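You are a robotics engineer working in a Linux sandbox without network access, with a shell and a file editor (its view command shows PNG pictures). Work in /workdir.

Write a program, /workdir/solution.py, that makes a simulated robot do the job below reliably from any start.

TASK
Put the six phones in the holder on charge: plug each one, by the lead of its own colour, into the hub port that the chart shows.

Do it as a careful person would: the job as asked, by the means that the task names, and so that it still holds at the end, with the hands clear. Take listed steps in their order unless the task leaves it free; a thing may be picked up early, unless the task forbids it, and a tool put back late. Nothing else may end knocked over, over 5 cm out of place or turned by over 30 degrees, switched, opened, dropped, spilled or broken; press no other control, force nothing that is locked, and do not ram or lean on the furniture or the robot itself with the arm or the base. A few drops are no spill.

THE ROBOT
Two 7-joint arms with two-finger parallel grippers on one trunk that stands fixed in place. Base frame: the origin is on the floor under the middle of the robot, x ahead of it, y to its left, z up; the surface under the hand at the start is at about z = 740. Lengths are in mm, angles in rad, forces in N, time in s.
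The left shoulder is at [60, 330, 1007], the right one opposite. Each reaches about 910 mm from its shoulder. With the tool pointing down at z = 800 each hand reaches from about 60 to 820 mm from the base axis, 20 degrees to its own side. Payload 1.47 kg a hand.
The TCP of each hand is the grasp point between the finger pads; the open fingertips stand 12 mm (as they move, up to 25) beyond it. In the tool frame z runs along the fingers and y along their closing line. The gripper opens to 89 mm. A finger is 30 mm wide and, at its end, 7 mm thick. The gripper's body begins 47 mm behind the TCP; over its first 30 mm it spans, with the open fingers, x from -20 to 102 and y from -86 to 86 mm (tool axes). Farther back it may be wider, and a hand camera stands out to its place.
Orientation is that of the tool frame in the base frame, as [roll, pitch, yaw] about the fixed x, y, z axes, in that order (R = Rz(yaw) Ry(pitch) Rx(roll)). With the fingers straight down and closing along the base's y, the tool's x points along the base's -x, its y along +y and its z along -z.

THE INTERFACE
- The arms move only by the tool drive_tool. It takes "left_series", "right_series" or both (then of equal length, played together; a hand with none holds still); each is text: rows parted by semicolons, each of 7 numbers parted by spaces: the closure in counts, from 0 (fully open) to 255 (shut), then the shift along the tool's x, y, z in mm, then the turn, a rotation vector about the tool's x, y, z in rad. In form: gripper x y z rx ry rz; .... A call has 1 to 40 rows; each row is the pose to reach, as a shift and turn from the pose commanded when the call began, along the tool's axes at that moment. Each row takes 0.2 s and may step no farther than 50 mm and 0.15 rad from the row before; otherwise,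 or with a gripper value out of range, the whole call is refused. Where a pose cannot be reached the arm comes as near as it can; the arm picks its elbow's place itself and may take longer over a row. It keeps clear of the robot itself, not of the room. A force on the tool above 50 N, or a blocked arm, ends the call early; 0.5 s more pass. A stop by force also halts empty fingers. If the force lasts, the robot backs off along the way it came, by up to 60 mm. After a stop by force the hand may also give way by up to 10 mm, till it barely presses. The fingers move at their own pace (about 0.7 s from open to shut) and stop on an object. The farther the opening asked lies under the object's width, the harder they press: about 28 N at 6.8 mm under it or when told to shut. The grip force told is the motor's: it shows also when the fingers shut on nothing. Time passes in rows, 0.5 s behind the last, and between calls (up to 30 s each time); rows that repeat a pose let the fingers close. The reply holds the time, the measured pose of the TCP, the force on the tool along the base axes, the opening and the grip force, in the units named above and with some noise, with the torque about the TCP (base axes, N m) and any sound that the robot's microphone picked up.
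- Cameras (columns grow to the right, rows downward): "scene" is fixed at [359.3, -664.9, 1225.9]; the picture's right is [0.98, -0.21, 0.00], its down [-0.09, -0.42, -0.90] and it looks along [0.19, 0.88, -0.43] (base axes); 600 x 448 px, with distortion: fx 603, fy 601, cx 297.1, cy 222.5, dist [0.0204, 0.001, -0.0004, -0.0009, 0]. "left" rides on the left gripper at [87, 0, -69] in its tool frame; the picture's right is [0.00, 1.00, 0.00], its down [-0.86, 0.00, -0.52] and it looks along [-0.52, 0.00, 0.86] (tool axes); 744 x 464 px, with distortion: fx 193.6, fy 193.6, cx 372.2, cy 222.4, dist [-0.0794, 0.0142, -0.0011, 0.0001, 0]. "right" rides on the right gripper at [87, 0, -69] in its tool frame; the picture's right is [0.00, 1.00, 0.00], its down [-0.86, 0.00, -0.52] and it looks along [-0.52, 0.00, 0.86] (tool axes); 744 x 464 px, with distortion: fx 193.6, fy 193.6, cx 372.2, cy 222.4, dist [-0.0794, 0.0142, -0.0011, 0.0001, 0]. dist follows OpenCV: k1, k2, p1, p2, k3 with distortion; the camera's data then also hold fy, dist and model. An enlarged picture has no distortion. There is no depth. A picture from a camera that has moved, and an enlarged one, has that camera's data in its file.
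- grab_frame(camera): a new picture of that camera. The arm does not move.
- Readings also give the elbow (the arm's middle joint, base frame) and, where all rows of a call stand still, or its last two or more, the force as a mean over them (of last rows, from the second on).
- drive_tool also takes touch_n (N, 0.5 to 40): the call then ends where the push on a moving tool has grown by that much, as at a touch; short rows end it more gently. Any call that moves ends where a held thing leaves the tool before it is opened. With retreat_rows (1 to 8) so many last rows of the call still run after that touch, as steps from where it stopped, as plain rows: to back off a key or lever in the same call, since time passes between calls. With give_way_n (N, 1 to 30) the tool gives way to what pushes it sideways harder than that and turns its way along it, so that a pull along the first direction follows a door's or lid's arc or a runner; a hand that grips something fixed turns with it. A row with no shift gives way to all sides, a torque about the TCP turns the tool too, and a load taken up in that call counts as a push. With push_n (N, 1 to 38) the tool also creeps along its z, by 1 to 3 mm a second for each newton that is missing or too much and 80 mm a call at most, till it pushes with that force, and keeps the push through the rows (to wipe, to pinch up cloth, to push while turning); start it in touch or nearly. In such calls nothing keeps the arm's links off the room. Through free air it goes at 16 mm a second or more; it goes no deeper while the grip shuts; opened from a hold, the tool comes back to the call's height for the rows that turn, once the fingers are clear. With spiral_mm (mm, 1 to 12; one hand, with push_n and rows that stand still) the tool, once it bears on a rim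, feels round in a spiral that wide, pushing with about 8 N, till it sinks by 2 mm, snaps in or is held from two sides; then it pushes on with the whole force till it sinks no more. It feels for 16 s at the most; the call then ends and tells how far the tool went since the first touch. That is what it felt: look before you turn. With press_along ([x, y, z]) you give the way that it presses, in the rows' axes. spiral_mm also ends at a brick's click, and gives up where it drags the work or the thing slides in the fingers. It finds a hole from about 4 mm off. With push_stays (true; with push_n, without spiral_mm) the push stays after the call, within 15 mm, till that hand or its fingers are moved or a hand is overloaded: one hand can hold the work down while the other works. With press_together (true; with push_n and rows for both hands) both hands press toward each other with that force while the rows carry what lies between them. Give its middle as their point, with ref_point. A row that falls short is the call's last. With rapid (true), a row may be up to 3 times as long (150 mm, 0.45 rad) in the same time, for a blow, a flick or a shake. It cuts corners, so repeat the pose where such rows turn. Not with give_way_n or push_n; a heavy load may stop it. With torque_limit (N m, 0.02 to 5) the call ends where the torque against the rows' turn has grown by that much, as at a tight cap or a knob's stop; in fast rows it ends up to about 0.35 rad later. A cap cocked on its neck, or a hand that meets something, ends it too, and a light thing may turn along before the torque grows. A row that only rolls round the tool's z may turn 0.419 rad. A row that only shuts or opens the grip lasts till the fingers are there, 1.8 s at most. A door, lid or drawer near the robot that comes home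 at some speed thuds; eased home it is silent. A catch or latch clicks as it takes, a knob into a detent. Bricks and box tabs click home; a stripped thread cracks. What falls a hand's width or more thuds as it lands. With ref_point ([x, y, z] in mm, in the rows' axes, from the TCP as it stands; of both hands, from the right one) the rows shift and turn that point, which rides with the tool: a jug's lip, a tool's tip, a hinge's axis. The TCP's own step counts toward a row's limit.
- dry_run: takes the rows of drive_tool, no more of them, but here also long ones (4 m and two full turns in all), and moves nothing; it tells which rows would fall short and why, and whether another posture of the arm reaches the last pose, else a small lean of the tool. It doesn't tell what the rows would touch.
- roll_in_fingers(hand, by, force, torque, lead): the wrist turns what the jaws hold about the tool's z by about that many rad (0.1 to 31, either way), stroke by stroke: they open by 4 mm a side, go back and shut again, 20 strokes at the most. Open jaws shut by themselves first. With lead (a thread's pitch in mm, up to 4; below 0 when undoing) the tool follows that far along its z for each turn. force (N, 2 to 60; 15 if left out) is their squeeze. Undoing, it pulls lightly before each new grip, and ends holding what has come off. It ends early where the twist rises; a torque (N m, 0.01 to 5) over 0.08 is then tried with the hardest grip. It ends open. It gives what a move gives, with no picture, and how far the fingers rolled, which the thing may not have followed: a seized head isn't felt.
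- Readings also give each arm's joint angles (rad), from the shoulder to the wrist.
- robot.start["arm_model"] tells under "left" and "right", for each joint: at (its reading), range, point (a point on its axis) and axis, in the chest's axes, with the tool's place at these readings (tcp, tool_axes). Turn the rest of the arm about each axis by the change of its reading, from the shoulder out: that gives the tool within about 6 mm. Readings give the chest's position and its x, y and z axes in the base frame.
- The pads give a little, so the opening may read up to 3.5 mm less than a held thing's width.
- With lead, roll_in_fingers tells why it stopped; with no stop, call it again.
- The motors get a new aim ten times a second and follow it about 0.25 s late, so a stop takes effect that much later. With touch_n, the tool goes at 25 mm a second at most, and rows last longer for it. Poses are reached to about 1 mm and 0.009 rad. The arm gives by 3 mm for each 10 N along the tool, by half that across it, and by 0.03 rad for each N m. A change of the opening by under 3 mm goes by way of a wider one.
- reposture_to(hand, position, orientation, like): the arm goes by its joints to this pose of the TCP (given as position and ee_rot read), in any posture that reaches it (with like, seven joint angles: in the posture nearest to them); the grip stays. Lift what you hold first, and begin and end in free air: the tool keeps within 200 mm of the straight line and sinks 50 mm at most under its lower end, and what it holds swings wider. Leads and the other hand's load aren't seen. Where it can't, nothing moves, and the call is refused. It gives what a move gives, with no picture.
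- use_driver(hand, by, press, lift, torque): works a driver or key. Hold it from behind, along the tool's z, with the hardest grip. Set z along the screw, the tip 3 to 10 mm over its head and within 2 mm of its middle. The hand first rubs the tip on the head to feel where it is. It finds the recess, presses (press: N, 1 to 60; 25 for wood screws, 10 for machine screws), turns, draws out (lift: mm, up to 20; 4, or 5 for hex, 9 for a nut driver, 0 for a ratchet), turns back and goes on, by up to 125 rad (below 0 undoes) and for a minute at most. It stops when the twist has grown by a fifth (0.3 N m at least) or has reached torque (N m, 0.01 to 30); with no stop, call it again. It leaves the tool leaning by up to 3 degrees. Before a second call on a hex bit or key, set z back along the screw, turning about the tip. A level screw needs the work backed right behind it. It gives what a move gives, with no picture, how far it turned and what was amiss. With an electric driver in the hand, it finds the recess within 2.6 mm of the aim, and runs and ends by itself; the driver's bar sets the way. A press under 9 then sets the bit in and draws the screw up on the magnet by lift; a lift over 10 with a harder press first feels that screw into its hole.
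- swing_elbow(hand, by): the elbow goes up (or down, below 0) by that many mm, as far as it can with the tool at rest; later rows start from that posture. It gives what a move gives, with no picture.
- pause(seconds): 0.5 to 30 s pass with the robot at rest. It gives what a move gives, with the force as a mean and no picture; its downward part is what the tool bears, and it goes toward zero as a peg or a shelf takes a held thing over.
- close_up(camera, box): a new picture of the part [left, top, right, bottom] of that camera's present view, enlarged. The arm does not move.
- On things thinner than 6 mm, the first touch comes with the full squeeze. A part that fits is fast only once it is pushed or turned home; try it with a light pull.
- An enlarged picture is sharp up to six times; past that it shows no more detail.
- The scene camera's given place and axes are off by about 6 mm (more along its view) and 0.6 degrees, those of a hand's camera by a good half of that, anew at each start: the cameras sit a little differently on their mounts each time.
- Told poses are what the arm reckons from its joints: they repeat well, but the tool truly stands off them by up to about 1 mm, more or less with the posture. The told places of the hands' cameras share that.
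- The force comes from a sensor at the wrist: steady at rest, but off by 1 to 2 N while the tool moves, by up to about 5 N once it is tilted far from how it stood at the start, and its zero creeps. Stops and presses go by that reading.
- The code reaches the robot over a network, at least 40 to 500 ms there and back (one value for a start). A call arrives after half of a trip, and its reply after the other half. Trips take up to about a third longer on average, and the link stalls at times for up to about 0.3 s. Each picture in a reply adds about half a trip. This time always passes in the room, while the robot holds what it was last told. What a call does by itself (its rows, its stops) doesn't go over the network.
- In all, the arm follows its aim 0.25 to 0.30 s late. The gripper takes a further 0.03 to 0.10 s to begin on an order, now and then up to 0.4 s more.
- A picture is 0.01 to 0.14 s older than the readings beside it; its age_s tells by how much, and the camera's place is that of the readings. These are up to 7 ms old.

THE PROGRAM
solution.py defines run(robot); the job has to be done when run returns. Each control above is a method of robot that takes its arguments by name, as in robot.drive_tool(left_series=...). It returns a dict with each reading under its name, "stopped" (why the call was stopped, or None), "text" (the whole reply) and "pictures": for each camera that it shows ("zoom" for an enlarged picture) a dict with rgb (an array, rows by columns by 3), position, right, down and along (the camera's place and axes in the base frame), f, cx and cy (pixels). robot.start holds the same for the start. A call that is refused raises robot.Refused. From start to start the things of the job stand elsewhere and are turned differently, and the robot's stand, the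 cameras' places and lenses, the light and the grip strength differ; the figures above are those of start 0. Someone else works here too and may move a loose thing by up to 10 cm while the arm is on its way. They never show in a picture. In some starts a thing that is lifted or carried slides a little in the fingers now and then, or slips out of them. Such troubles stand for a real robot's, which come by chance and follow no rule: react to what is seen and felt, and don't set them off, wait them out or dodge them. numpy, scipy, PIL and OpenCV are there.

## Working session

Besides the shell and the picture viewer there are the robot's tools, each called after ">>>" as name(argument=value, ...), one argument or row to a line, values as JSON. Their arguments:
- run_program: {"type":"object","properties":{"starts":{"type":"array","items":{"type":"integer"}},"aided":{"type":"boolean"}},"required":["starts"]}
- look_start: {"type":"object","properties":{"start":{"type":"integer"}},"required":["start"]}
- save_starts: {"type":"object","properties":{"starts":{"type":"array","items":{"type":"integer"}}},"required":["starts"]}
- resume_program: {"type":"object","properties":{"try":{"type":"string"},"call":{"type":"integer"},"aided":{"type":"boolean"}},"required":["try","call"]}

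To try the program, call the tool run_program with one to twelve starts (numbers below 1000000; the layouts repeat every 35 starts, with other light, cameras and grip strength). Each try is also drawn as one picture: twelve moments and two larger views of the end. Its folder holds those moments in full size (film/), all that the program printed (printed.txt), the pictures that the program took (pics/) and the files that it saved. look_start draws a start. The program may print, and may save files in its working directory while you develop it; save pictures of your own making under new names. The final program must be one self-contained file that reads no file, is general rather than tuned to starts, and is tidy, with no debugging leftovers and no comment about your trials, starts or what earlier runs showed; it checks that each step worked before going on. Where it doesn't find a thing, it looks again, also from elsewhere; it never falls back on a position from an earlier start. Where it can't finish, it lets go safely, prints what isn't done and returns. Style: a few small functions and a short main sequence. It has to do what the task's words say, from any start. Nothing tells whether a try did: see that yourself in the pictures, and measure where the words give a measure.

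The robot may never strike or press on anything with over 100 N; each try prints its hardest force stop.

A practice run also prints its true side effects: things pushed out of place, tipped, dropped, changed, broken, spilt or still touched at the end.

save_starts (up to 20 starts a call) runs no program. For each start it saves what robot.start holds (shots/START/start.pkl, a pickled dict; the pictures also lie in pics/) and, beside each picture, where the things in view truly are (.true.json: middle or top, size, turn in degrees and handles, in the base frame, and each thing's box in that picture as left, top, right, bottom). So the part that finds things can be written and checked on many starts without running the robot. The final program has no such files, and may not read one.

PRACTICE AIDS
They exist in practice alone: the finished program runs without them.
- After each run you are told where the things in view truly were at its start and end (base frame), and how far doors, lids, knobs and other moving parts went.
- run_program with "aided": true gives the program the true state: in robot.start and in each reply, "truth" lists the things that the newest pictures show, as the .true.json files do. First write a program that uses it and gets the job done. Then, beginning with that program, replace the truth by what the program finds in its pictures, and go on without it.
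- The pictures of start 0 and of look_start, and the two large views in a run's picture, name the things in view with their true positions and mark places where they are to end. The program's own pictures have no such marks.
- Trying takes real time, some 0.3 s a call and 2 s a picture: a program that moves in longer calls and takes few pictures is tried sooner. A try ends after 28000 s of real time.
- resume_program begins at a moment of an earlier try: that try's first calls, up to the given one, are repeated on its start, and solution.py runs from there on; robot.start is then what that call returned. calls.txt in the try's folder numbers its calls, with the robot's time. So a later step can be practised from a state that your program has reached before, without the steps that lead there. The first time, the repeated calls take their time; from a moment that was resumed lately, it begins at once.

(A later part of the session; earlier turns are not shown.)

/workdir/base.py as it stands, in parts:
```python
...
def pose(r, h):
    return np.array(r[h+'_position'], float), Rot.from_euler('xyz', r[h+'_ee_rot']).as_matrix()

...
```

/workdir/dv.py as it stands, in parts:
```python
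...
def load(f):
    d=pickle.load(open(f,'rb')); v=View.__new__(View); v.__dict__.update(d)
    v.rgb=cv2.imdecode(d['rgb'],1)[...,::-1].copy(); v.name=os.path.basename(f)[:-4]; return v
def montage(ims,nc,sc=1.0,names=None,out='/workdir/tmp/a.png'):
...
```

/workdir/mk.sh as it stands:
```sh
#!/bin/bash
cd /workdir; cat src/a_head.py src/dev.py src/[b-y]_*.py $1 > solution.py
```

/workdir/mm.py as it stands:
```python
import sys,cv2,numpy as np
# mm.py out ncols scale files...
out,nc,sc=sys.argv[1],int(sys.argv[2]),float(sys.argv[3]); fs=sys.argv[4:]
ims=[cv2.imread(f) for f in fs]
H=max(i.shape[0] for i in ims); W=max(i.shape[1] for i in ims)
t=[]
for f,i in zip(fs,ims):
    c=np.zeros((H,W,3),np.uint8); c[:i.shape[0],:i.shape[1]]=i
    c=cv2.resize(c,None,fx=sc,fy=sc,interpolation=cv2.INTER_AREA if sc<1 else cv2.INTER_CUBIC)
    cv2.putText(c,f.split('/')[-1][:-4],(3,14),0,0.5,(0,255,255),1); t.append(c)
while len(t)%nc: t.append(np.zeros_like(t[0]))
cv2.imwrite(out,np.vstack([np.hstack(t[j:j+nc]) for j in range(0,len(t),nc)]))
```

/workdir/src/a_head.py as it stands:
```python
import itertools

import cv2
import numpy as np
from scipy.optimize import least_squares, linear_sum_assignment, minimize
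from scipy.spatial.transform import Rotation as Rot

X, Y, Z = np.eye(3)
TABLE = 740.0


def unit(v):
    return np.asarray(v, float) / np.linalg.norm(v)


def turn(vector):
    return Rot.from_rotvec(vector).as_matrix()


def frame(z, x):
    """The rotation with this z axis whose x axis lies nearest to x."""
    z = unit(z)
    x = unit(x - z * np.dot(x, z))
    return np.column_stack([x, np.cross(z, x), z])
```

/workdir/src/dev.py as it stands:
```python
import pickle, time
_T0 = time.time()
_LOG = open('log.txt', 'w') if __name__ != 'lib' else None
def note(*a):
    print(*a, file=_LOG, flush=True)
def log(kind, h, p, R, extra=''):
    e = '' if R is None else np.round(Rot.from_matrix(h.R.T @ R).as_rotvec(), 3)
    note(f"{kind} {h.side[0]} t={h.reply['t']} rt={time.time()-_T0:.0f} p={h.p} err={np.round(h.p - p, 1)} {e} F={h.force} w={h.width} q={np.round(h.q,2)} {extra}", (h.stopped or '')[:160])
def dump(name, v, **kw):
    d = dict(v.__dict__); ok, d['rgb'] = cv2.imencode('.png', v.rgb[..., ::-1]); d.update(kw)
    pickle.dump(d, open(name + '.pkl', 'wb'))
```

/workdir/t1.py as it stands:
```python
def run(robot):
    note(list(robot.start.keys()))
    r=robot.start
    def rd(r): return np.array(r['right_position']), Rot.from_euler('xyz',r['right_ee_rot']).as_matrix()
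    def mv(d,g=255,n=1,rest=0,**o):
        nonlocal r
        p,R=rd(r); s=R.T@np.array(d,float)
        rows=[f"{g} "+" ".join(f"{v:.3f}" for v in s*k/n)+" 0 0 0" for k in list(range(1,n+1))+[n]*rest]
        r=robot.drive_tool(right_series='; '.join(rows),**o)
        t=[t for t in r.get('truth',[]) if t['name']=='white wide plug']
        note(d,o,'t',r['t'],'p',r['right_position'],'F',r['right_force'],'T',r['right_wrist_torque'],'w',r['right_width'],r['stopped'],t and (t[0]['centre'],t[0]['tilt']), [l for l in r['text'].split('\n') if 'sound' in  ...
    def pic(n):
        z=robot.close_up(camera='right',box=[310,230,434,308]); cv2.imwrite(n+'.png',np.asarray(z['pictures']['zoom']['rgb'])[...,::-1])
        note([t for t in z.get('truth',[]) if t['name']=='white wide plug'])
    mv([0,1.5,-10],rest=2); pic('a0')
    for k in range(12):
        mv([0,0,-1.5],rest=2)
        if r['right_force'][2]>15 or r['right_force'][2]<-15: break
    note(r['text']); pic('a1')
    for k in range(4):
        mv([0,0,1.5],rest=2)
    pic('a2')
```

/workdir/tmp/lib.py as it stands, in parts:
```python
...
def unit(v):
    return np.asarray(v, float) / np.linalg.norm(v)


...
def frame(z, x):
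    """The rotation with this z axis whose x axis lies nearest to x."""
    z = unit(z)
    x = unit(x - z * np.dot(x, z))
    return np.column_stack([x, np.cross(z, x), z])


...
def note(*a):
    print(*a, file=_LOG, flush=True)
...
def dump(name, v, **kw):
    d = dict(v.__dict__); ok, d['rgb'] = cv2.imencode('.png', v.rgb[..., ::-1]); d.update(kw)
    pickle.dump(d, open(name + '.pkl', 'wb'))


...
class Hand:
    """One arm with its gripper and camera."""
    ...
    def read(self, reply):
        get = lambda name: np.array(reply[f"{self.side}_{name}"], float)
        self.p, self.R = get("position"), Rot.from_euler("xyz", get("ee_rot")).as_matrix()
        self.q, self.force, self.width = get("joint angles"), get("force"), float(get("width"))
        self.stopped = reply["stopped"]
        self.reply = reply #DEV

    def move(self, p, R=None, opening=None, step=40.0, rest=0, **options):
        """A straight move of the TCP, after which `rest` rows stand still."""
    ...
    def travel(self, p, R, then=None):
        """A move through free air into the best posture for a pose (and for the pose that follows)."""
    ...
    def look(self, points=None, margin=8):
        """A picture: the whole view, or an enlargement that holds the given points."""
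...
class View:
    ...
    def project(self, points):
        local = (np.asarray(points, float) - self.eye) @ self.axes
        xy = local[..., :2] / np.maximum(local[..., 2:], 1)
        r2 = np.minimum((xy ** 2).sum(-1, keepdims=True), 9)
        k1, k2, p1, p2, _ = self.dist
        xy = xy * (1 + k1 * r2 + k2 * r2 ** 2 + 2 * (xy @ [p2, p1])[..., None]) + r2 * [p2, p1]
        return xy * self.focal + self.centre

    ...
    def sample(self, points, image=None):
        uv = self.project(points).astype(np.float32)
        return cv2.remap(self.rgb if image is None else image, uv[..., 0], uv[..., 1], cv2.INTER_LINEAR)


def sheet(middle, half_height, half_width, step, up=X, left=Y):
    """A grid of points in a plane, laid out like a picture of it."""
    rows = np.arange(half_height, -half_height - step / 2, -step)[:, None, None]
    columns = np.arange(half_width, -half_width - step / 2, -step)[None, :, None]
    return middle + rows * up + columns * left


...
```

```bash
cd /workdir; cat runs/009_start0/log.txt; python3 mm.py tmp/a.png 3 0.7 runs/009_start0/a?.png
```

```text
['stopped', 'text', 't', 'left_position', 'left_ee_rot', 'left_force', 'left_wrist_torque', 'left_width', 'left_grip_force', 'left_joint angles', 'left_elbow', 'right_position', 'right_ee_rot', 'right_force', 'right_wrist_torque', 'right_width', 'right_grip_force', 'right_joint angles', 'right_elbow', 'chest position', 'chest axes', '5.73 times; it has an f, cx and cy of its own', 'truth', 'pictures', 'arm_model']
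[0, 1.5, -10] {} t 22.4 p [520.3, 43.2, 808.1] F [0.1, -0.4, -0.1] T [0.01, 0.0, 0.02] w 16.0 None ([545.0, 43.0, 804.0], 1) []
[{'name': 'white wide plug', 'centre': [545.0, 43.0, 804.0], 'size': [16.0, 9.0, 46.0], 'yaw': 91.0, 'tilt': 1, 'foot_top_z': [781.0, 827.0]}]
[0, 0, -1.5] {} t 23.8 p [519.0, 43.2, 807.1] F [0.3, -0.1, -0.5] T [0.0, -0.05, -0.02] w 16.0 None ([544.0, 43.0, 803.0], 1) []
[0, 0, -1.5] {} t 25.1 p [519.1, 43.3, 805.6] F [0.0, -0.3, -0.7] T [0.0, -0.09, 0.0] w 16.0 None ([544.0, 43.0, 801.0], 0) []
[0, 0, -1.5] {} t 26.3 p [518.9, 43.2, 804.3] F [0.3, -0.2, -0.4] T [0.0, -0.03, -0.01] w 16.0 None ([544.0, 43.0, 800.0], 0) []
[0, 0, -1.5] {} t 27.5 p [519.1, 43.1, 803.0] F [0.1, -0.3, -0.6] T [0.01, -0.07, 0.01] w 16.0 None ([544.0, 43.0, 798.0], 0) []
[0, 0, -1.5] {} t 28.7 p [519.3, 43.3, 801.3] F [-0.1, -0.1, 1.6] T [-0.02, -0.13, -0.04] w 16.0 None ([544.0, 43.0, 797.0], 0) []
[0, 0, -1.5] {} t 29.9 p [519.4, 43.4, 801.2] F [-0.6, -0.4, 4.2] T [-0.05, -0.19, -0.07] w 16.0 None ([544.0, 43.0, 797.0], 0) []
[0, 0, -1.5] {} t 31.2 p [519.3, 44.3, 799.5] F [-0.2, 1.1, 4.0] T [0.0, -0.05, -0.07] w 16.0 None ([544.0, 44.0, 795.0], 0) []
[0, 0, -1.5] {} t 32.4 p [519.5, 44.6, 798.8] F [0.0, 0.7, 5.4] T [0.0, -0.11, -0.05] w 16.0 None ([544.0, 45.0, 795.0], 0) []
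[0, 0, -1.5] {} t 33.6 p [519.3, 44.8, 798.1] F [-0.4, 0.5, 6.7] T [-0.01, -0.09, -0.04] w 16.0 None ([544.0, 45.0, 794.0], 0) []
[0, 0, -1.5] {} t 34.8 p [519.2, 44.8, 797.7] F [-1.0, -0.3, 7.7] T [-0.01, -0.13, -0.02] w 16.0 None ([544.0, 45.0, 793.0], 0) []
[0, 0, -1.5] {} t 36.0 p [519.3, 45.0, 797.0] F [-1.6, -0.8, 9.1] T [-0.02, -0.15, -0.03] w 16.0 None ([544.0, 45.0, 793.0], 0) []
[0, 0, -1.5] {} t 37.2 p [519.2, 44.9, 796.5] F [-2.9, -1.7, 10.3] T [-0.01, -0.27, 0.0] w 16.0 None ([544.0, 45.0, 792.0], 0) []
t: 37.2
left_position: [400.1, 450.1, 1080.1]
left_ee_rot: [-3.14, 0.0, 3.138]
left_force: [-0.2, 0.4, -0.3]
left_mean force: [-0.13, 0.26, -0.25]
left_wrist_torque: [-0.05, -0.02, 0.0]
left_width: 88.7
left_grip_force: 0.0
left_joint angles: [-1.939, -1.058, 0.888, 2.028, 0.782, 1.854, 2.011]
left_elbow: [184.0, 122.0, 1179.3]
right_position: [519.2, 44.9, 796.5]
right_ee_rot: [-3.136, -1.281, -0.002]
right_force: [-2.9, -1.7, 10.3]
right_mean force: [-2.75, -1.54, 10.36]
right_wrist_torque: [-0.01, -0.27, 0.0]
right_width: 16.0
right_grip_force: 27.5
right_joint angles: [1.211, 0.641, -0.274, 2.093, -1.969, 0.935, 2.81]
right_elbow: [149.0, -133.1, 1211.9]
right joints allow a turn about the tool's z of: [0.175, -5.934]
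chest position: [-0.3, -0.1, 1007.0]
chest axes: [[1.0, 0.0, 0.0003], [0.0, 1.0, 0.0], [-0.0003, 0.0, 1.0]]
[{'name': 'white wide plug', 'centre': [544.0, 45.0, 792.0], 'size': [16.0, 9.0, 46.0], 'yaw': 91.0, 'tilt': 0, 'foot_top_z': [769.0, 815.0]}]
[0, 0, 1.5] {} t 38.6 p [519.2, 44.9, 796.5] F [-1.5, -0.8, 8.0] T [0.0, -0.19, 0.0] w 16.0 None ([544.0, 45.0, 792.0], 0) []
[0, 0, 1.5] {} t 39.9 p [519.3, 44.9, 796.5] F [-0.6, 0.0, 6.0] T [0.0, -0.17, -0.03] w 16.0 None ([544.0, 45.0, 792.0], 0) []
[0, 0, 1.5] {} t 41.1 p [519.3, 44.9, 796.6] F [0.3, 0.4, 4.0] T [0.02, -0.16, 0.01] w 16.0 None ([544.0, 45.0, 792.0], 0) []
[0, 0, 1.5] {} t 42.3 p [519.3, 44.9, 796.6] F [1.8, 1.8, 0.2] T [0.07, -0.13, 0.07] w 16.0 None ([544.0, 45.0, 792.0], 0) []
[{'name': 'white wide plug', 'centre': [544.0, 45.0, 792.0], 'size': [16.0, 9.0, 46.0], 'yaw': 91.0, 'tilt': 0, 'foot_top_z': [769.0, 815.0]}]
```

View /workdir/tmp/a.png

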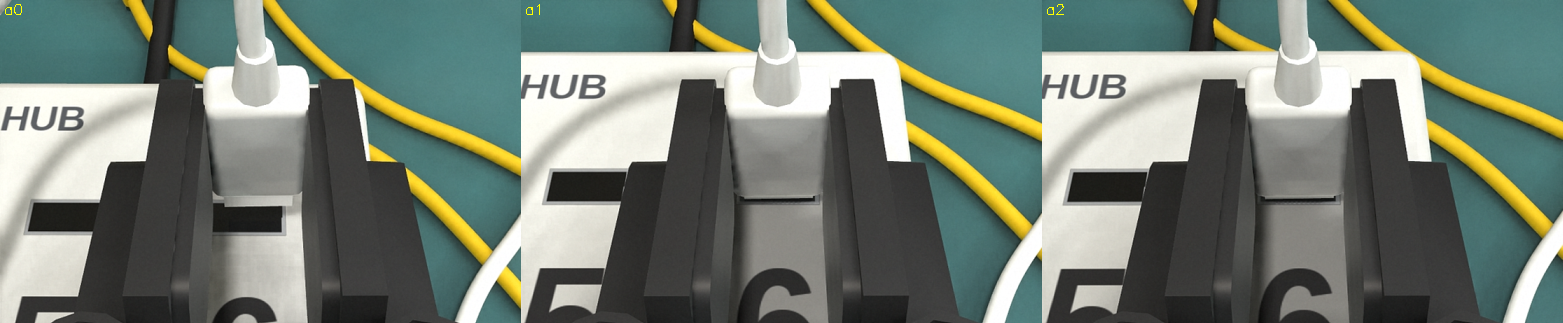

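```bash
cd /workdir; cat runs/009_start0/calls.txt | tail -22; python3 - <<'E'
s=open('t1.py').read()
i=s.index("    mv([0,1.5,-10]")
s=s[:i]+'''    for k in range(14):
        mv([0,0,-1.5],rest=2)
        if r['right_force'][2]>26: break
    note(r['text']); pic('a1')
    for k in range(22):
        mv([0,0,1.5],rest=2)
        if r['right_position'][2]>800: break
    pic('a2')
'''
s=s.replace("[l for l in r['text'].split('\\n') if 'sound' in l or 'hear' in l or 'click' in l]","[k for k in r if not k.startswith(('left','right','chest')) and k not in ('t','text','truth','stopped','pictures')]")
open('t1.py','w').write(s)
E
./mk.sh t1.py
```

```text
21 20.9 s grab_frame
22 21.1 s close_up
23 22.4 s drive_tool
24 22.5 s close_up
25 23.8 s drive_tool
26 25.1 s drive_tool
27 26.3 s drive_tool
28 27.5 s drive_tool
29 28.7 s drive_tool
30 29.9 s drive_tool
31 31.2 s drive_tool
32 32.4 s drive_tool
33 33.6 s drive_tool
34 34.8 s drive_tool
35 36.0 s drive_tool
36 37.2 s drive_tool
37 37.4 s close_up
38 38.6 s drive_tool
39 39.9 s drive_tool
40 41.1 s drive_tool
41 42.3 s drive_tool
42 42.4 s close_up
```

>>> resume_program(
  try="009_start0",
  call=36,
  aided=true,
)

```text
start 0: the program ran to its end; ended at 65 s after 24 calls; force stops 0; side effects: ch white lead a is still touched; picture: runs/010_start0/film.png
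truly, at the start (base frame, mm): red charging lead middle [612.0, 402.0, 743.0]; red wide plug middle [728.0, 427.0, 744.0], turned -86.0 degrees; red small plug middle [730.0, 391.0, 744.0], turned -86.0 degrees; blue charging lead middle [477.0, 390.0, 742.0]; blue wide plug middle [598.0, 386.0, 744.0], turned -101.0 degrees; blue small plug middle [594.0, 350.0, 745.0], turned -101.0 degrees; green charging lead middle [501.0, 265.0, 742.0]; green wide plug middle [615.0, 301.0, 744.0], turned -81.0 degrees; green small plug middle [621.0, 266.0, 744.0], turned -81.0 degrees; yellow charging lead middle [564.0, -6.0, 742.0]; yellow wide plug middle [643.0, 87.0, 744.0], turned -68.0 degrees; yellow small plug middle [656.0, 54.0, 744.0], turned -68.0 degrees; white charging lead middle [507.0, -99.0, 742.0]; white wide plug middle [627.0, -98.0, 744.0], turned -98.0 degrees; white small plug middle [625.0, -134.0, 745.0], turned -98.0 degrees; purple charging lead middle [579.0, -159.0, 742.0]
truly, at the end (base frame, mm): red charging lead middle [612.0, 402.0, 743.0]; red wide plug middle [728.0, 427.0, 744.0], turned -86.0 degrees; red small plug middle [730.0, 391.0, 744.0], turned -86.0 degrees; blue charging lead middle [477.0, 390.0, 742.0]; blue wide plug middle [598.0, 386.0, 744.0], turned -101.0 degrees; blue small plug middle [594.0, 350.0, 745.0], turned -101.0 degrees; green charging lead middle [501.0, 265.0, 742.0]; green wide plug middle [615.0, 301.0, 744.0], turned -81.0 degrees; green small plug middle [621.0, 266.0, 744.0], turned -81.0 degrees; yellow charging lead middle [564.0, -6.0, 742.0]; yellow wide plug middle [643.0, 87.0, 744.0], turned -68.0 degrees; yellow small plug middle [656.0, 54.0, 744.0], turned -68.0 degrees; white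 charging lead middle [530.0, 32.0, 770.0]; white wide plug middle [544.0, 44.0, 798.0], turned 91.0 degrees; white small plug middle [629.0, -97.0, 745.0], turned -140.0 degrees; purple charging lead middle [579.0, -159.0, 742.0]
```

```bash
cd /workdir; grep -v -e ^left -e ^right -e ^chest runs/010_start0/log.txt; python3 mm.py tmp/a.png 3 0.7 runs/010_start0/a?.png
```

```text
['stopped', 'text', 't', 'left_position', 'left_ee_rot', 'left_force', 'left_mean force', 'left_wrist_torque', 'left_width', 'left_grip_force', 'left_joint angles', 'left_elbow', 'right_position', 'right_ee_rot', 'right_force', 'right_mean force', 'right_wrist_torque', 'right_width', 'right_grip_force', 'right_joint angles', 'right_elbow', "right joints allow a turn about the tool's z of", 'chest position', 'chest axes', 'truth', 'pictures', 'arm_model']
[0, 0, -1.5] {} t 38.5 p [519.3, 45.2, 795.6] F [-3.3, -1.5, 11.2] T [-0.06, -0.29, -0.05] w 16.0 None ([544.0, 45.0, 791.0], 0) []
[0, 0, -1.5] {} t 39.7 p [519.2, 45.2, 795.5] F [-5.0, -2.8, 15.4] T [-0.1, -0.26, -0.06] w 16.0 None ([544.0, 45.0, 791.0], 1) []
[0, 0, -1.5] {} t 40.9 p [519.2, 45.2, 795.4] F [-5.6, -3.5, 17.4] T [-0.12, -0.25, -0.05] w 16.0 None ([544.0, 45.0, 791.0], 1) []
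[0, 0, -1.5] {} t 42.1 p [519.2, 45.2, 795.4] F [-6.4, -4.0, 19.1] T [-0.14, -0.28, -0.06] w 16.0 None ([544.0, 45.0, 791.0], 1) []
[0, 0, -1.5] {} t 43.4 p [519.1, 45.2, 795.3] F [-7.7, -5.1, 22.9] T [-0.18, -0.29, -0.01] w 16.0 None ([544.0, 45.0, 791.0], 1) []
[0, 0, -1.5] {} t 44.6 p [519.1, 45.2, 795.3] F [-8.8, -5.8, 25.0] T [-0.19, -0.29, -0.01] w 16.0 None ([544.0, 45.0, 791.0], 1) []
[0, 0, -1.5] {} t 45.8 p [519.0, 45.3, 795.2] F [-10.4, -6.9, 28.9] T [-0.23, -0.32, 0.0] w 16.0 None ([544.0, 45.0, 791.0], 1) []
t: 45.8
[{'name': 'white wide plug', 'centre': [544.0, 45.0, 791.0], 'size': [16.0, 9.0, 46.0], 'yaw': 91.0, 'tilt': 1, 'foot_top_z': [768.0, 814.0]}]
[0, 0, 1.5] {} t 47.2 p [519.1, 45.3, 795.3] F [-8.8, -5.9, 24.8] T [-0.18, -0.36, -0.01] w 16.0 None ([544.0, 45.0, 791.0], 1) []
[0, 0, 1.5] {} t 48.5 p [519.1, 45.3, 795.3] F [-7.8, -5.3, 23.1] T [-0.15, -0.29, -0.05] w 16.0 None ([544.0, 45.0, 791.0], 1) []
[0, 0, 1.5] {} t 49.8 p [519.1, 45.3, 795.3] F [-6.6, -3.3, 20.8] T [-0.16, -0.25, -0.15] w 16.0 None ([544.0, 45.0, 791.0], 1) []
[0, 0, 1.5] {} t 51.0 p [519.2, 45.3, 795.4] F [-5.6, -3.3, 17.1] T [-0.1, -0.28, -0.13] w 16.0 None ([544.0, 45.0, 791.0], 1) []
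[0, 0, 1.5] {} t 52.2 p [519.3, 45.3, 795.5] F [-4.1, -1.3, 14.7] T [-0.08, -0.26, -0.11] w 16.0 None ([544.0, 45.0, 791.0], 0) []
[0, 0, 1.5] {} t 53.5 p [519.3, 45.3, 795.5] F [-3.4, -1.7, 11.3] T [-0.06, -0.28, -0.1] w 16.0 None ([544.0, 45.0, 791.0], 0) []
[0, 0, 1.5] {} t 54.7 p [519.4, 45.2, 795.6] F [-1.4, -0.1, 8.4] T [-0.02, -0.29, -0.02] w 16.0 None ([544.0, 45.0, 791.0], 0) []
[0, 0, 1.5] {} t 55.9 p [519.4, 45.2, 795.6] F [-1.7, -1.1, 7.6] T [0.0, -0.24, 0.02] w 16.0 None ([544.0, 45.0, 791.0], 0) []
[0, 0, 1.5] {} t 57.1 p [519.5, 45.2, 795.7] F [0.1, 0.1, 3.9] T [0.03, -0.17, 0.03] w 16.0 None ([544.0, 45.0, 791.0], 0) []
[0, 0, 1.5] {} t 58.4 p [519.5, 45.2, 795.7] F [0.7, 1.0, 2.1] T [0.05, -0.16, 0.03] w 16.0 None ([544.0, 45.0, 791.0], 0) []
[0, 0, 1.5] {} t 59.6 p [519.6, 45.2, 795.8] F [2.2, 2.1, -1.6] T [0.08, -0.14, 0.08] w 16.0 None ([544.0, 45.0, 791.0], 0) []
[0, 0, 1.5] {} t 60.8 p [519.6, 45.1, 795.9] F [3.1, 2.5, -3.3] T [0.1, -0.09, 0.12] w 16.0 None ([544.0, 45.0, 791.0], 1) []
[0, 0, 1.5] {} t 62.0 p [519.7, 45.1, 796.0] F [5.2, 3.7, -7.2] T [0.12, -0.07, 0.13] w 16.0 None ([544.0, 45.0, 791.0], 1) []
[0, 0, 1.5] {} t 63.2 p [519.6, 44.8, 796.2] F [5.7, 4.5, -8.4] T [0.11, -0.04, 0.06] w 16.0 None ([544.0, 45.0, 792.0], 1) []
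[0, 0, 1.5] {} t 64.5 p [519.1, 43.7, 802.5] F [-0.2, -0.2, -0.6] T [0.0, -0.07, 0.0] w 16.0 None ([544.0, 44.0, 798.0], 0) []
[{'name': 'white wide plug', 'centre': [544.0, 44.0, 798.0], 'size': [16.0, 9.0, 46.0], 'yaw': 91.0, 'tilt': 0, 'foot_top_z': [775.0, 821.0]}]
```

View /workdir/tmp/a.png

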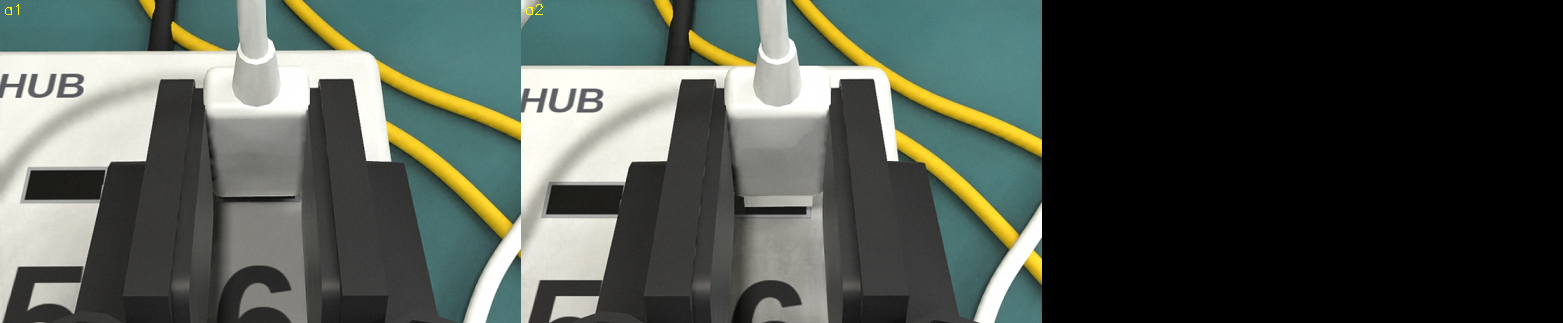

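```bash
cd /workdir
python3 -c "
from dv import *
import pickle
ims=[];nm=[]
for k in range(35):
    d=pickle.load(open(f'shots/{k}/start.pkl','rb')); ims.append(np.asarray(d['pictures']['scene']['rgb'])[130:448,150:600]); nm.append(k)
montage(ims,7,0.5,nm)
"
cat > t2.py <<'E'
CAM=np.array([87,0,-69.])
def aim(eye,target,up=X):
    along=unit(target-eye); up=unit(up-along*(along@up))
    R=frame(0.857*along+0.516*up, 0.857*up-0.516*along)
    return eye-R@CAM, R
def run(robot):
    L,Rr=Hand(robot,'left'),Hand(robot,'right')
    P=np.array([470,-120,880.])
    Rr.travel(P,frame(-Z,Y))
    L.travel(*aim(np.array([470,230,960.]),P+Z*80,-Z))
    box=lambda: P+np.array([[130,0,290],[-130,0,-40]])
    for w in (89,30,14):
        Rr.move(P,opening=w,rest=2); dump(f'front{w}',L.look(box()),other=(Rr.p,Rr.R,Rr.q))
    Rr.travel(P,frame(-Z,X))
    dump('side',L.look(box()),other=(Rr.p,Rr.R,Rr.q))
    Rr.travel(P,frame(-Z,-Y))
    dump('back',L.look(box()),other=(Rr.p,Rr.R,Rr.q))
E
./mk.sh t2.py
```

```text
(no output)
```

View /workdir/tmp/a.png

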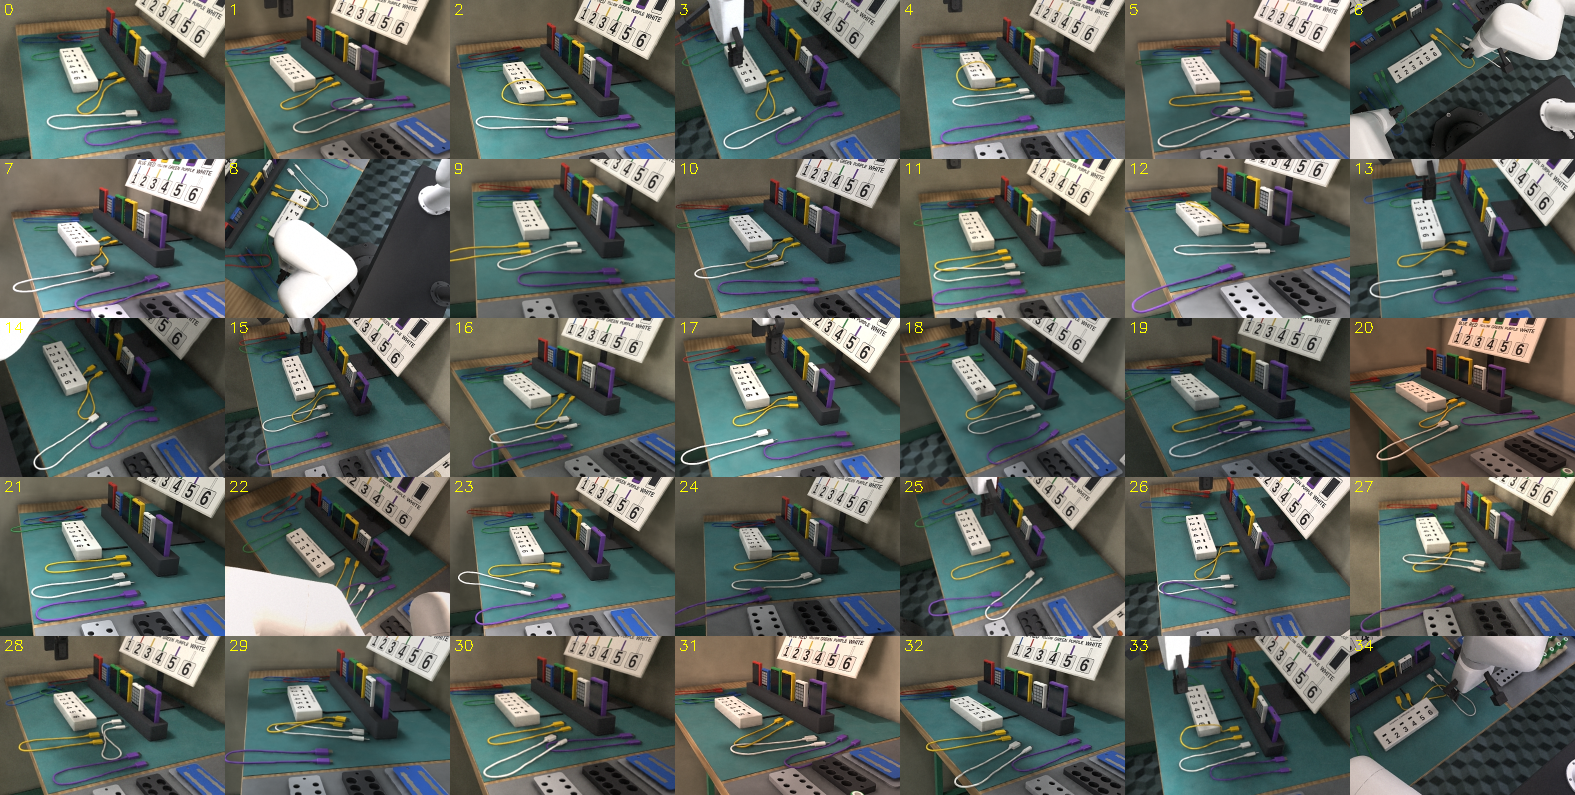

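>>> run_program(
  starts=[0],
)

```text
start 0: the program ran to its end; ended at 18 s after 14 calls; force stops 0; side effects: none; picture: runs/011_start0/film.png
truly, at the start (base frame, mm): red charging lead middle [612.0, 402.0, 743.0]; red wide plug middle [728.0, 427.0, 744.0], turned -86.0 degrees; red small plug middle [730.0, 391.0, 744.0], turned -86.0 degrees; blue charging lead middle [477.0, 390.0, 742.0]; blue wide plug middle [598.0, 386.0, 744.0], turned -101.0 degrees; blue small plug middle [594.0, 350.0, 745.0], turned -101.0 degrees; green charging lead middle [501.0, 265.0, 742.0]; green wide plug middle [615.0, 301.0, 744.0], turned -81.0 degrees; green small plug middle [621.0, 266.0, 744.0], turned -81.0 degrees; yellow charging lead middle [564.0, -6.0, 742.0]; yellow wide plug middle [643.0, 87.0, 744.0], turned -68.0 degrees; yellow small plug middle [656.0, 54.0, 744.0], turned -68.0 degrees; white charging lead middle [507.0, -99.0, 742.0]; white wide plug middle [627.0, -98.0, 744.0], turned -98.0 degrees; white small plug middle [625.0, -134.0, 745.0], turned -98.0 degrees; purple charging lead middle [579.0, -159.0, 742.0]
truly, at the end (base frame, mm): red charging lead middle [612.0, 402.0, 743.0]; red wide plug middle [728.0, 427.0, 744.0], turned -86.0 degrees; red small plug middle [730.0, 391.0, 744.0], turned -86.0 degrees; blue charging lead middle [477.0, 390.0, 742.0]; blue wide plug middle [598.0, 386.0, 744.0], turned -101.0 degrees; blue small plug middle [594.0, 350.0, 745.0], turned -101.0 degrees; green charging lead middle [501.0, 265.0, 742.0]; green wide plug middle [615.0, 301.0, 744.0], turned -81.0 degrees; green small plug middle [621.0, 266.0, 744.0], turned -81.0 degrees; yellow charging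 lead middle [564.0, -6.0, 742.0]; yellow wide plug middle [643.0, 87.0, 744.0], turned -68.0 degrees; yellow small plug middle [656.0, 54.0, 744.0], turned -68.0 degrees; white charging lead middle [507.0, -99.0, 742.0]; white wide plug middle [627.0, -98.0, 744.0], turned -98.0 degrees; white small plug middle [625.0, -134.0, 745.0], turned -98.0 degrees; purple charging lead middle [579.0, -159.0, 742.0]
```

```bash
cd /workdir; python3 -c "
from dv import *
ims=[]
for n,ax in (('front89',1),('front30',1),('front14',1),('side',0)):
    v=load(f'runs/011_start0/{n}.pkl'); p,R,q=v.other
    g=sheet(p-R[:,2]*120,160,125,0.66,up=-R[:,2],left=R[:,ax])
    im=v.sample(g).copy()
    for z in range(-280,41,20):
        r=int(round((z+280)/0.66)); cv2.line(im,(0,r),(12,r),(255,0,0),1); cv2.putText(im,str(z),(14,r+4),0,0.35,(255,0,0),1)
    for y in range(-120,121,20):
        c=int(round((125-y)/0.66)); cv2.line(im,(c,0),(c,im.shape[0]),(255,255,0) if y else (255,0,0),1) if y%40==0 else None; cv2.putText(im,str(y),(c-8,im.shape[0]-3),0,0.3,(255,0,0),1)
    ims.append(im)
montage(ims,4,1.0)
"
```

```text
(no output)
```

View /workdir/tmp/a.png

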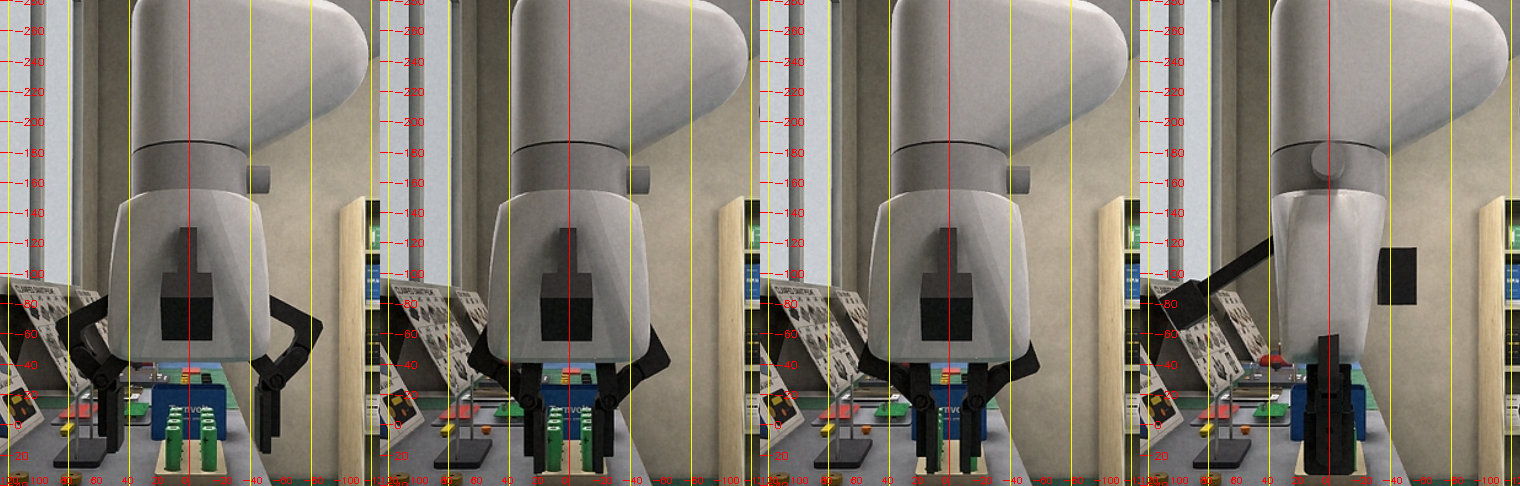

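```bash
cd /workdir
cat > tmp/col.py <<'E'
from dv import *
import collections
S=collections.defaultdict(list)
for d in sorted(glob.glob('runs/00[78]_*')):
    T=pickle.load(open(d+'/truth.pkl','rb'))
    for side in ('left','right'):
        v=load(f'{d}/{side}_hub0.pkl'); hub=v.hub
        if np.linalg.norm(v.eye-hub)>330: continue
        px=v.sample(sheet(hub+[-5,0,0],30,100,2)).reshape(-1,3).astype(float)
        b=px.sum(1); W=np.median(px[b>np.percentile(b,50)],0)
        if W.sum()<250: continue
        print(d,side,W)
        for f in glob.glob(f'{d}/{side}_table?.pkl')+glob.glob(f'{d}/pre_*.pkl'):
            v=load(f)
            if 'pre_' in f and (side=='left')!=(v.name.split('_')[1] in('red','blue','green')): continue
            for n,t in T.items():
                if 'plug' not in n or ('pre_' in f and v.truth['name']!=n): continue
                yaw=np.radians(t['yaw']+90); a=np.array([np.cos(yaw),np.sin(yaw),0]); C=np.array(t['centre'])+[0,0,3]
                uv=v.project(C)
                if not (20<uv[0]<720 and 20<uv[1]<440) or np.linalg.norm(C-v.eye)>400: continue
                c=np.median(v.sample(sheet(C,6,2,1,a,np.cross(Z,a))).reshape(-1,3),0)
                S[n.split()[0]].append(c/W)
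                S['mat'].append(np.median(v.sample(sheet(C+np.cross(Z,a)*18,6,2,1,a,np.cross(Z,a))).reshape(-1,3),0)/W)
        if side=='right':
            v=load(f'{d}/right_ph1.pkl'); S['purple'].append(np.median(v.sample(sheet(hub+[160,-170,100],2,4,1)).reshape(-1,3),0)/W)
            v=load(f'{d}/right_table1.pkl'); S['holder'].append(np.median(v.sample(sheet(hub+[138,-100,15],2,4,1)).reshape(-1,3),0)/W)
im=np.full((800,800,3),255,np.uint8)
cols=dict(red=(255,0,0),blue=(0,0,255),green=(0,180,0),yellow=(220,200,0),white=(150,150,150),purple=(160,0,200),mat=(0,200,200),holder=(0,0,0))
for k,l in S.items():
    l=np.array(l); ch=l/l.sum(1,keepdims=True)
    print(k,len(l),'med',np.median(l,0),'chroma',np.median(ch,0),'mad',np.median(abs(ch-np.median(ch,0)),0),'bright',np.percentile(l.mean(1),[5,25,50,75,95]))
    for c in ch: cv2.circle(im,(int(c[0]*1000),int(800-c[2]*1000)),3,cols[k],-1)
montage([im],1,0.8)
E
PYTHONPATH=. python3 tmp/col.py
```

```text
Traceback (most recent call last):
  File "/workdir/tmp/col.py", line 1, in <module>
    from dv import *
  File "/workdir/dv.py", line 1, in <module>
    import pickle, glob, sys, os, numpy as np, cv2, importlib.util
ModuleNotFoundError: No module named 'cv2'
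```

View /workdir/tmp/a.png

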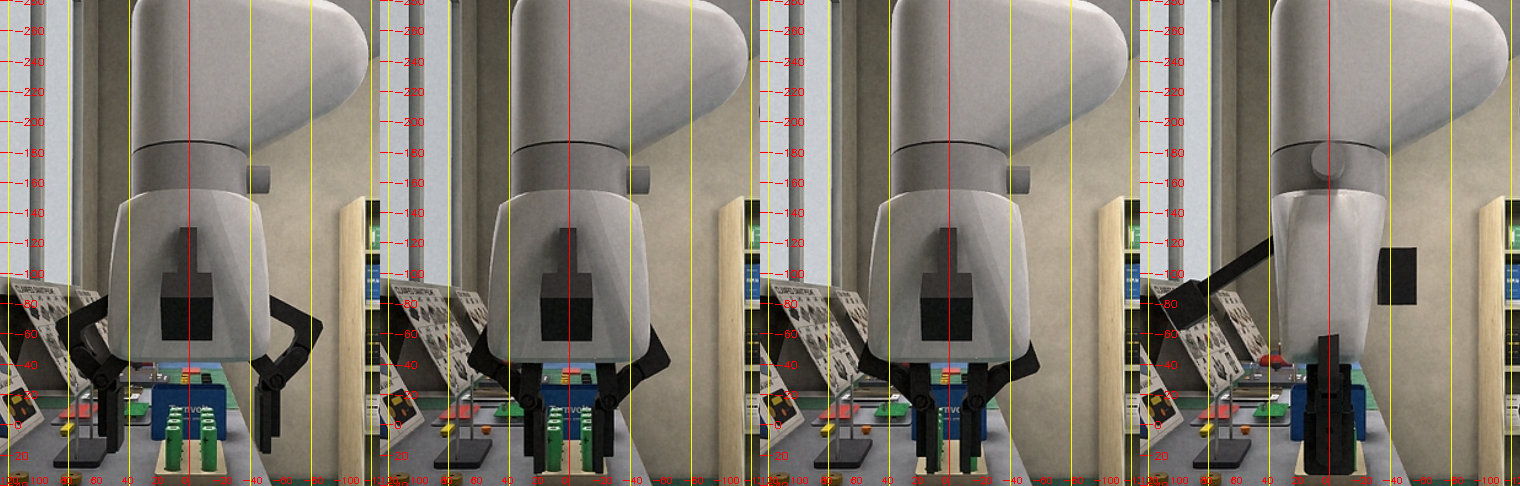

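```bash
cd /workdir; echo $PYTHONPATH; python3 - < tmp/col.py
```

```text
runs/007_start0 left [223. 213. 200.]
runs/007_start0 right [217. 216. 206.]
runs/007_start14 left [222. 219. 210.]
runs/007_start14 right [240. 244. 238.]
runs/008_start12 left [182. 176. 163.]
runs/008_start12 right [230. 212. 191.]
runs/008_start16 right [205. 215. 208.]
runs/008_start2 left [237. 229. 215.]
runs/008_start2 right [223. 216. 201.]
runs/008_start20 right [176. 173. 165.]
runs/008_start22 right [235. 221. 205.]
runs/008_start29 left [189. 194. 191.]
runs/008_start29 right [211. 207. 199.]
runs/008_start4 right [175. 169. 160.]
runs/008_start8 right [233. 228. 222.]
red 29 med [0.62 0.17 0.15] chroma [0.66 0.18 0.16] mad [0.01 0.01 0.01] bright [0.22 0.26 0.32 0.33 0.37]
mat 222 med [0.21 0.33 0.34] chroma [0.23 0.38 0.39] mad [0.01 0.   0.  ] bright [0.18 0.24 0.3  0.34 0.39]
blue 29 med [0.16 0.28 0.54] chroma [0.17 0.29 0.54] mad [0.01 0.   0.01] bright [0.22 0.28 0.33 0.39 0.43]
green 35 med [0.19 0.47 0.27] chroma [0.2  0.51 0.28] mad [0.01 0.01 0.  ] bright [0.2  0.25 0.32 0.34 0.36]
yellow 69 med [0.88 0.71 0.13] chroma [0.51 0.41 0.08] mad [0.01 0.01 0.02] bright [0.37 0.48 0.57 0.62 0.68]
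white 60 med [0.94 0.95 0.96] chroma [0.33 0.33 0.34] mad [0. 0. 0.] bright [0.67 0.79 0.95 1.03 1.15]
purple 10 med [0.52 0.35 0.75] chroma [0.32 0.21 0.47] mad [0. 0. 0.] bright [0.43 0.51 0.54 0.56 0.58]
holder 10 med [0.22 0.23 0.24] chroma [0.32 0.33 0.35] mad [0. 0. 0.] bright [0.21 0.22 0.23 0.25 0.26]
```

View /workdir/tmp/a.png

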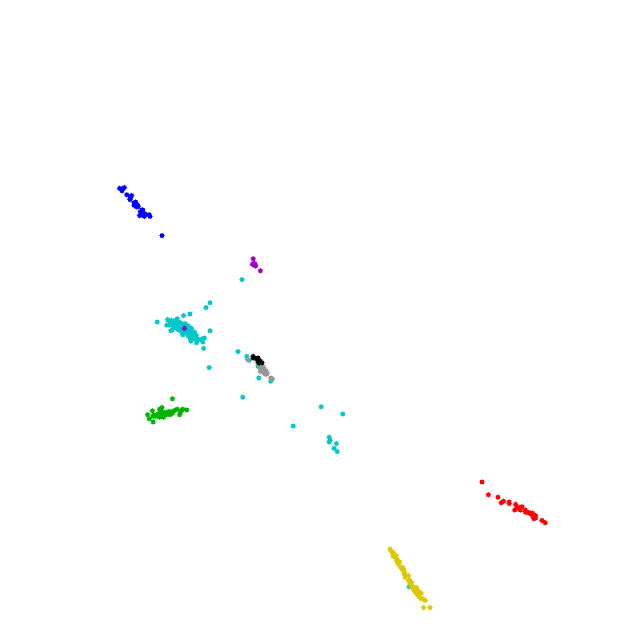

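```bash
cd /workdir; python3 -c "
from dv import *
fs=['runs/007_start0/pre_red_wide','runs/007_start0/pre_red_small','runs/007_start0/pre_blue_small','runs/007_start0/pre_green_wide','runs/008_start2/pre_white_small','runs/008_start2/pre_white_wide','runs/008_start4/pre_yellow_small','runs/008_start22/pre_yellow_wide']
vs=[load(f+'.pkl') for f in fs]
montage([v.rgb[:,190:560] for v in vs],4,1.0,[v.name for v in vs])
"
```

```text
(no output)
```

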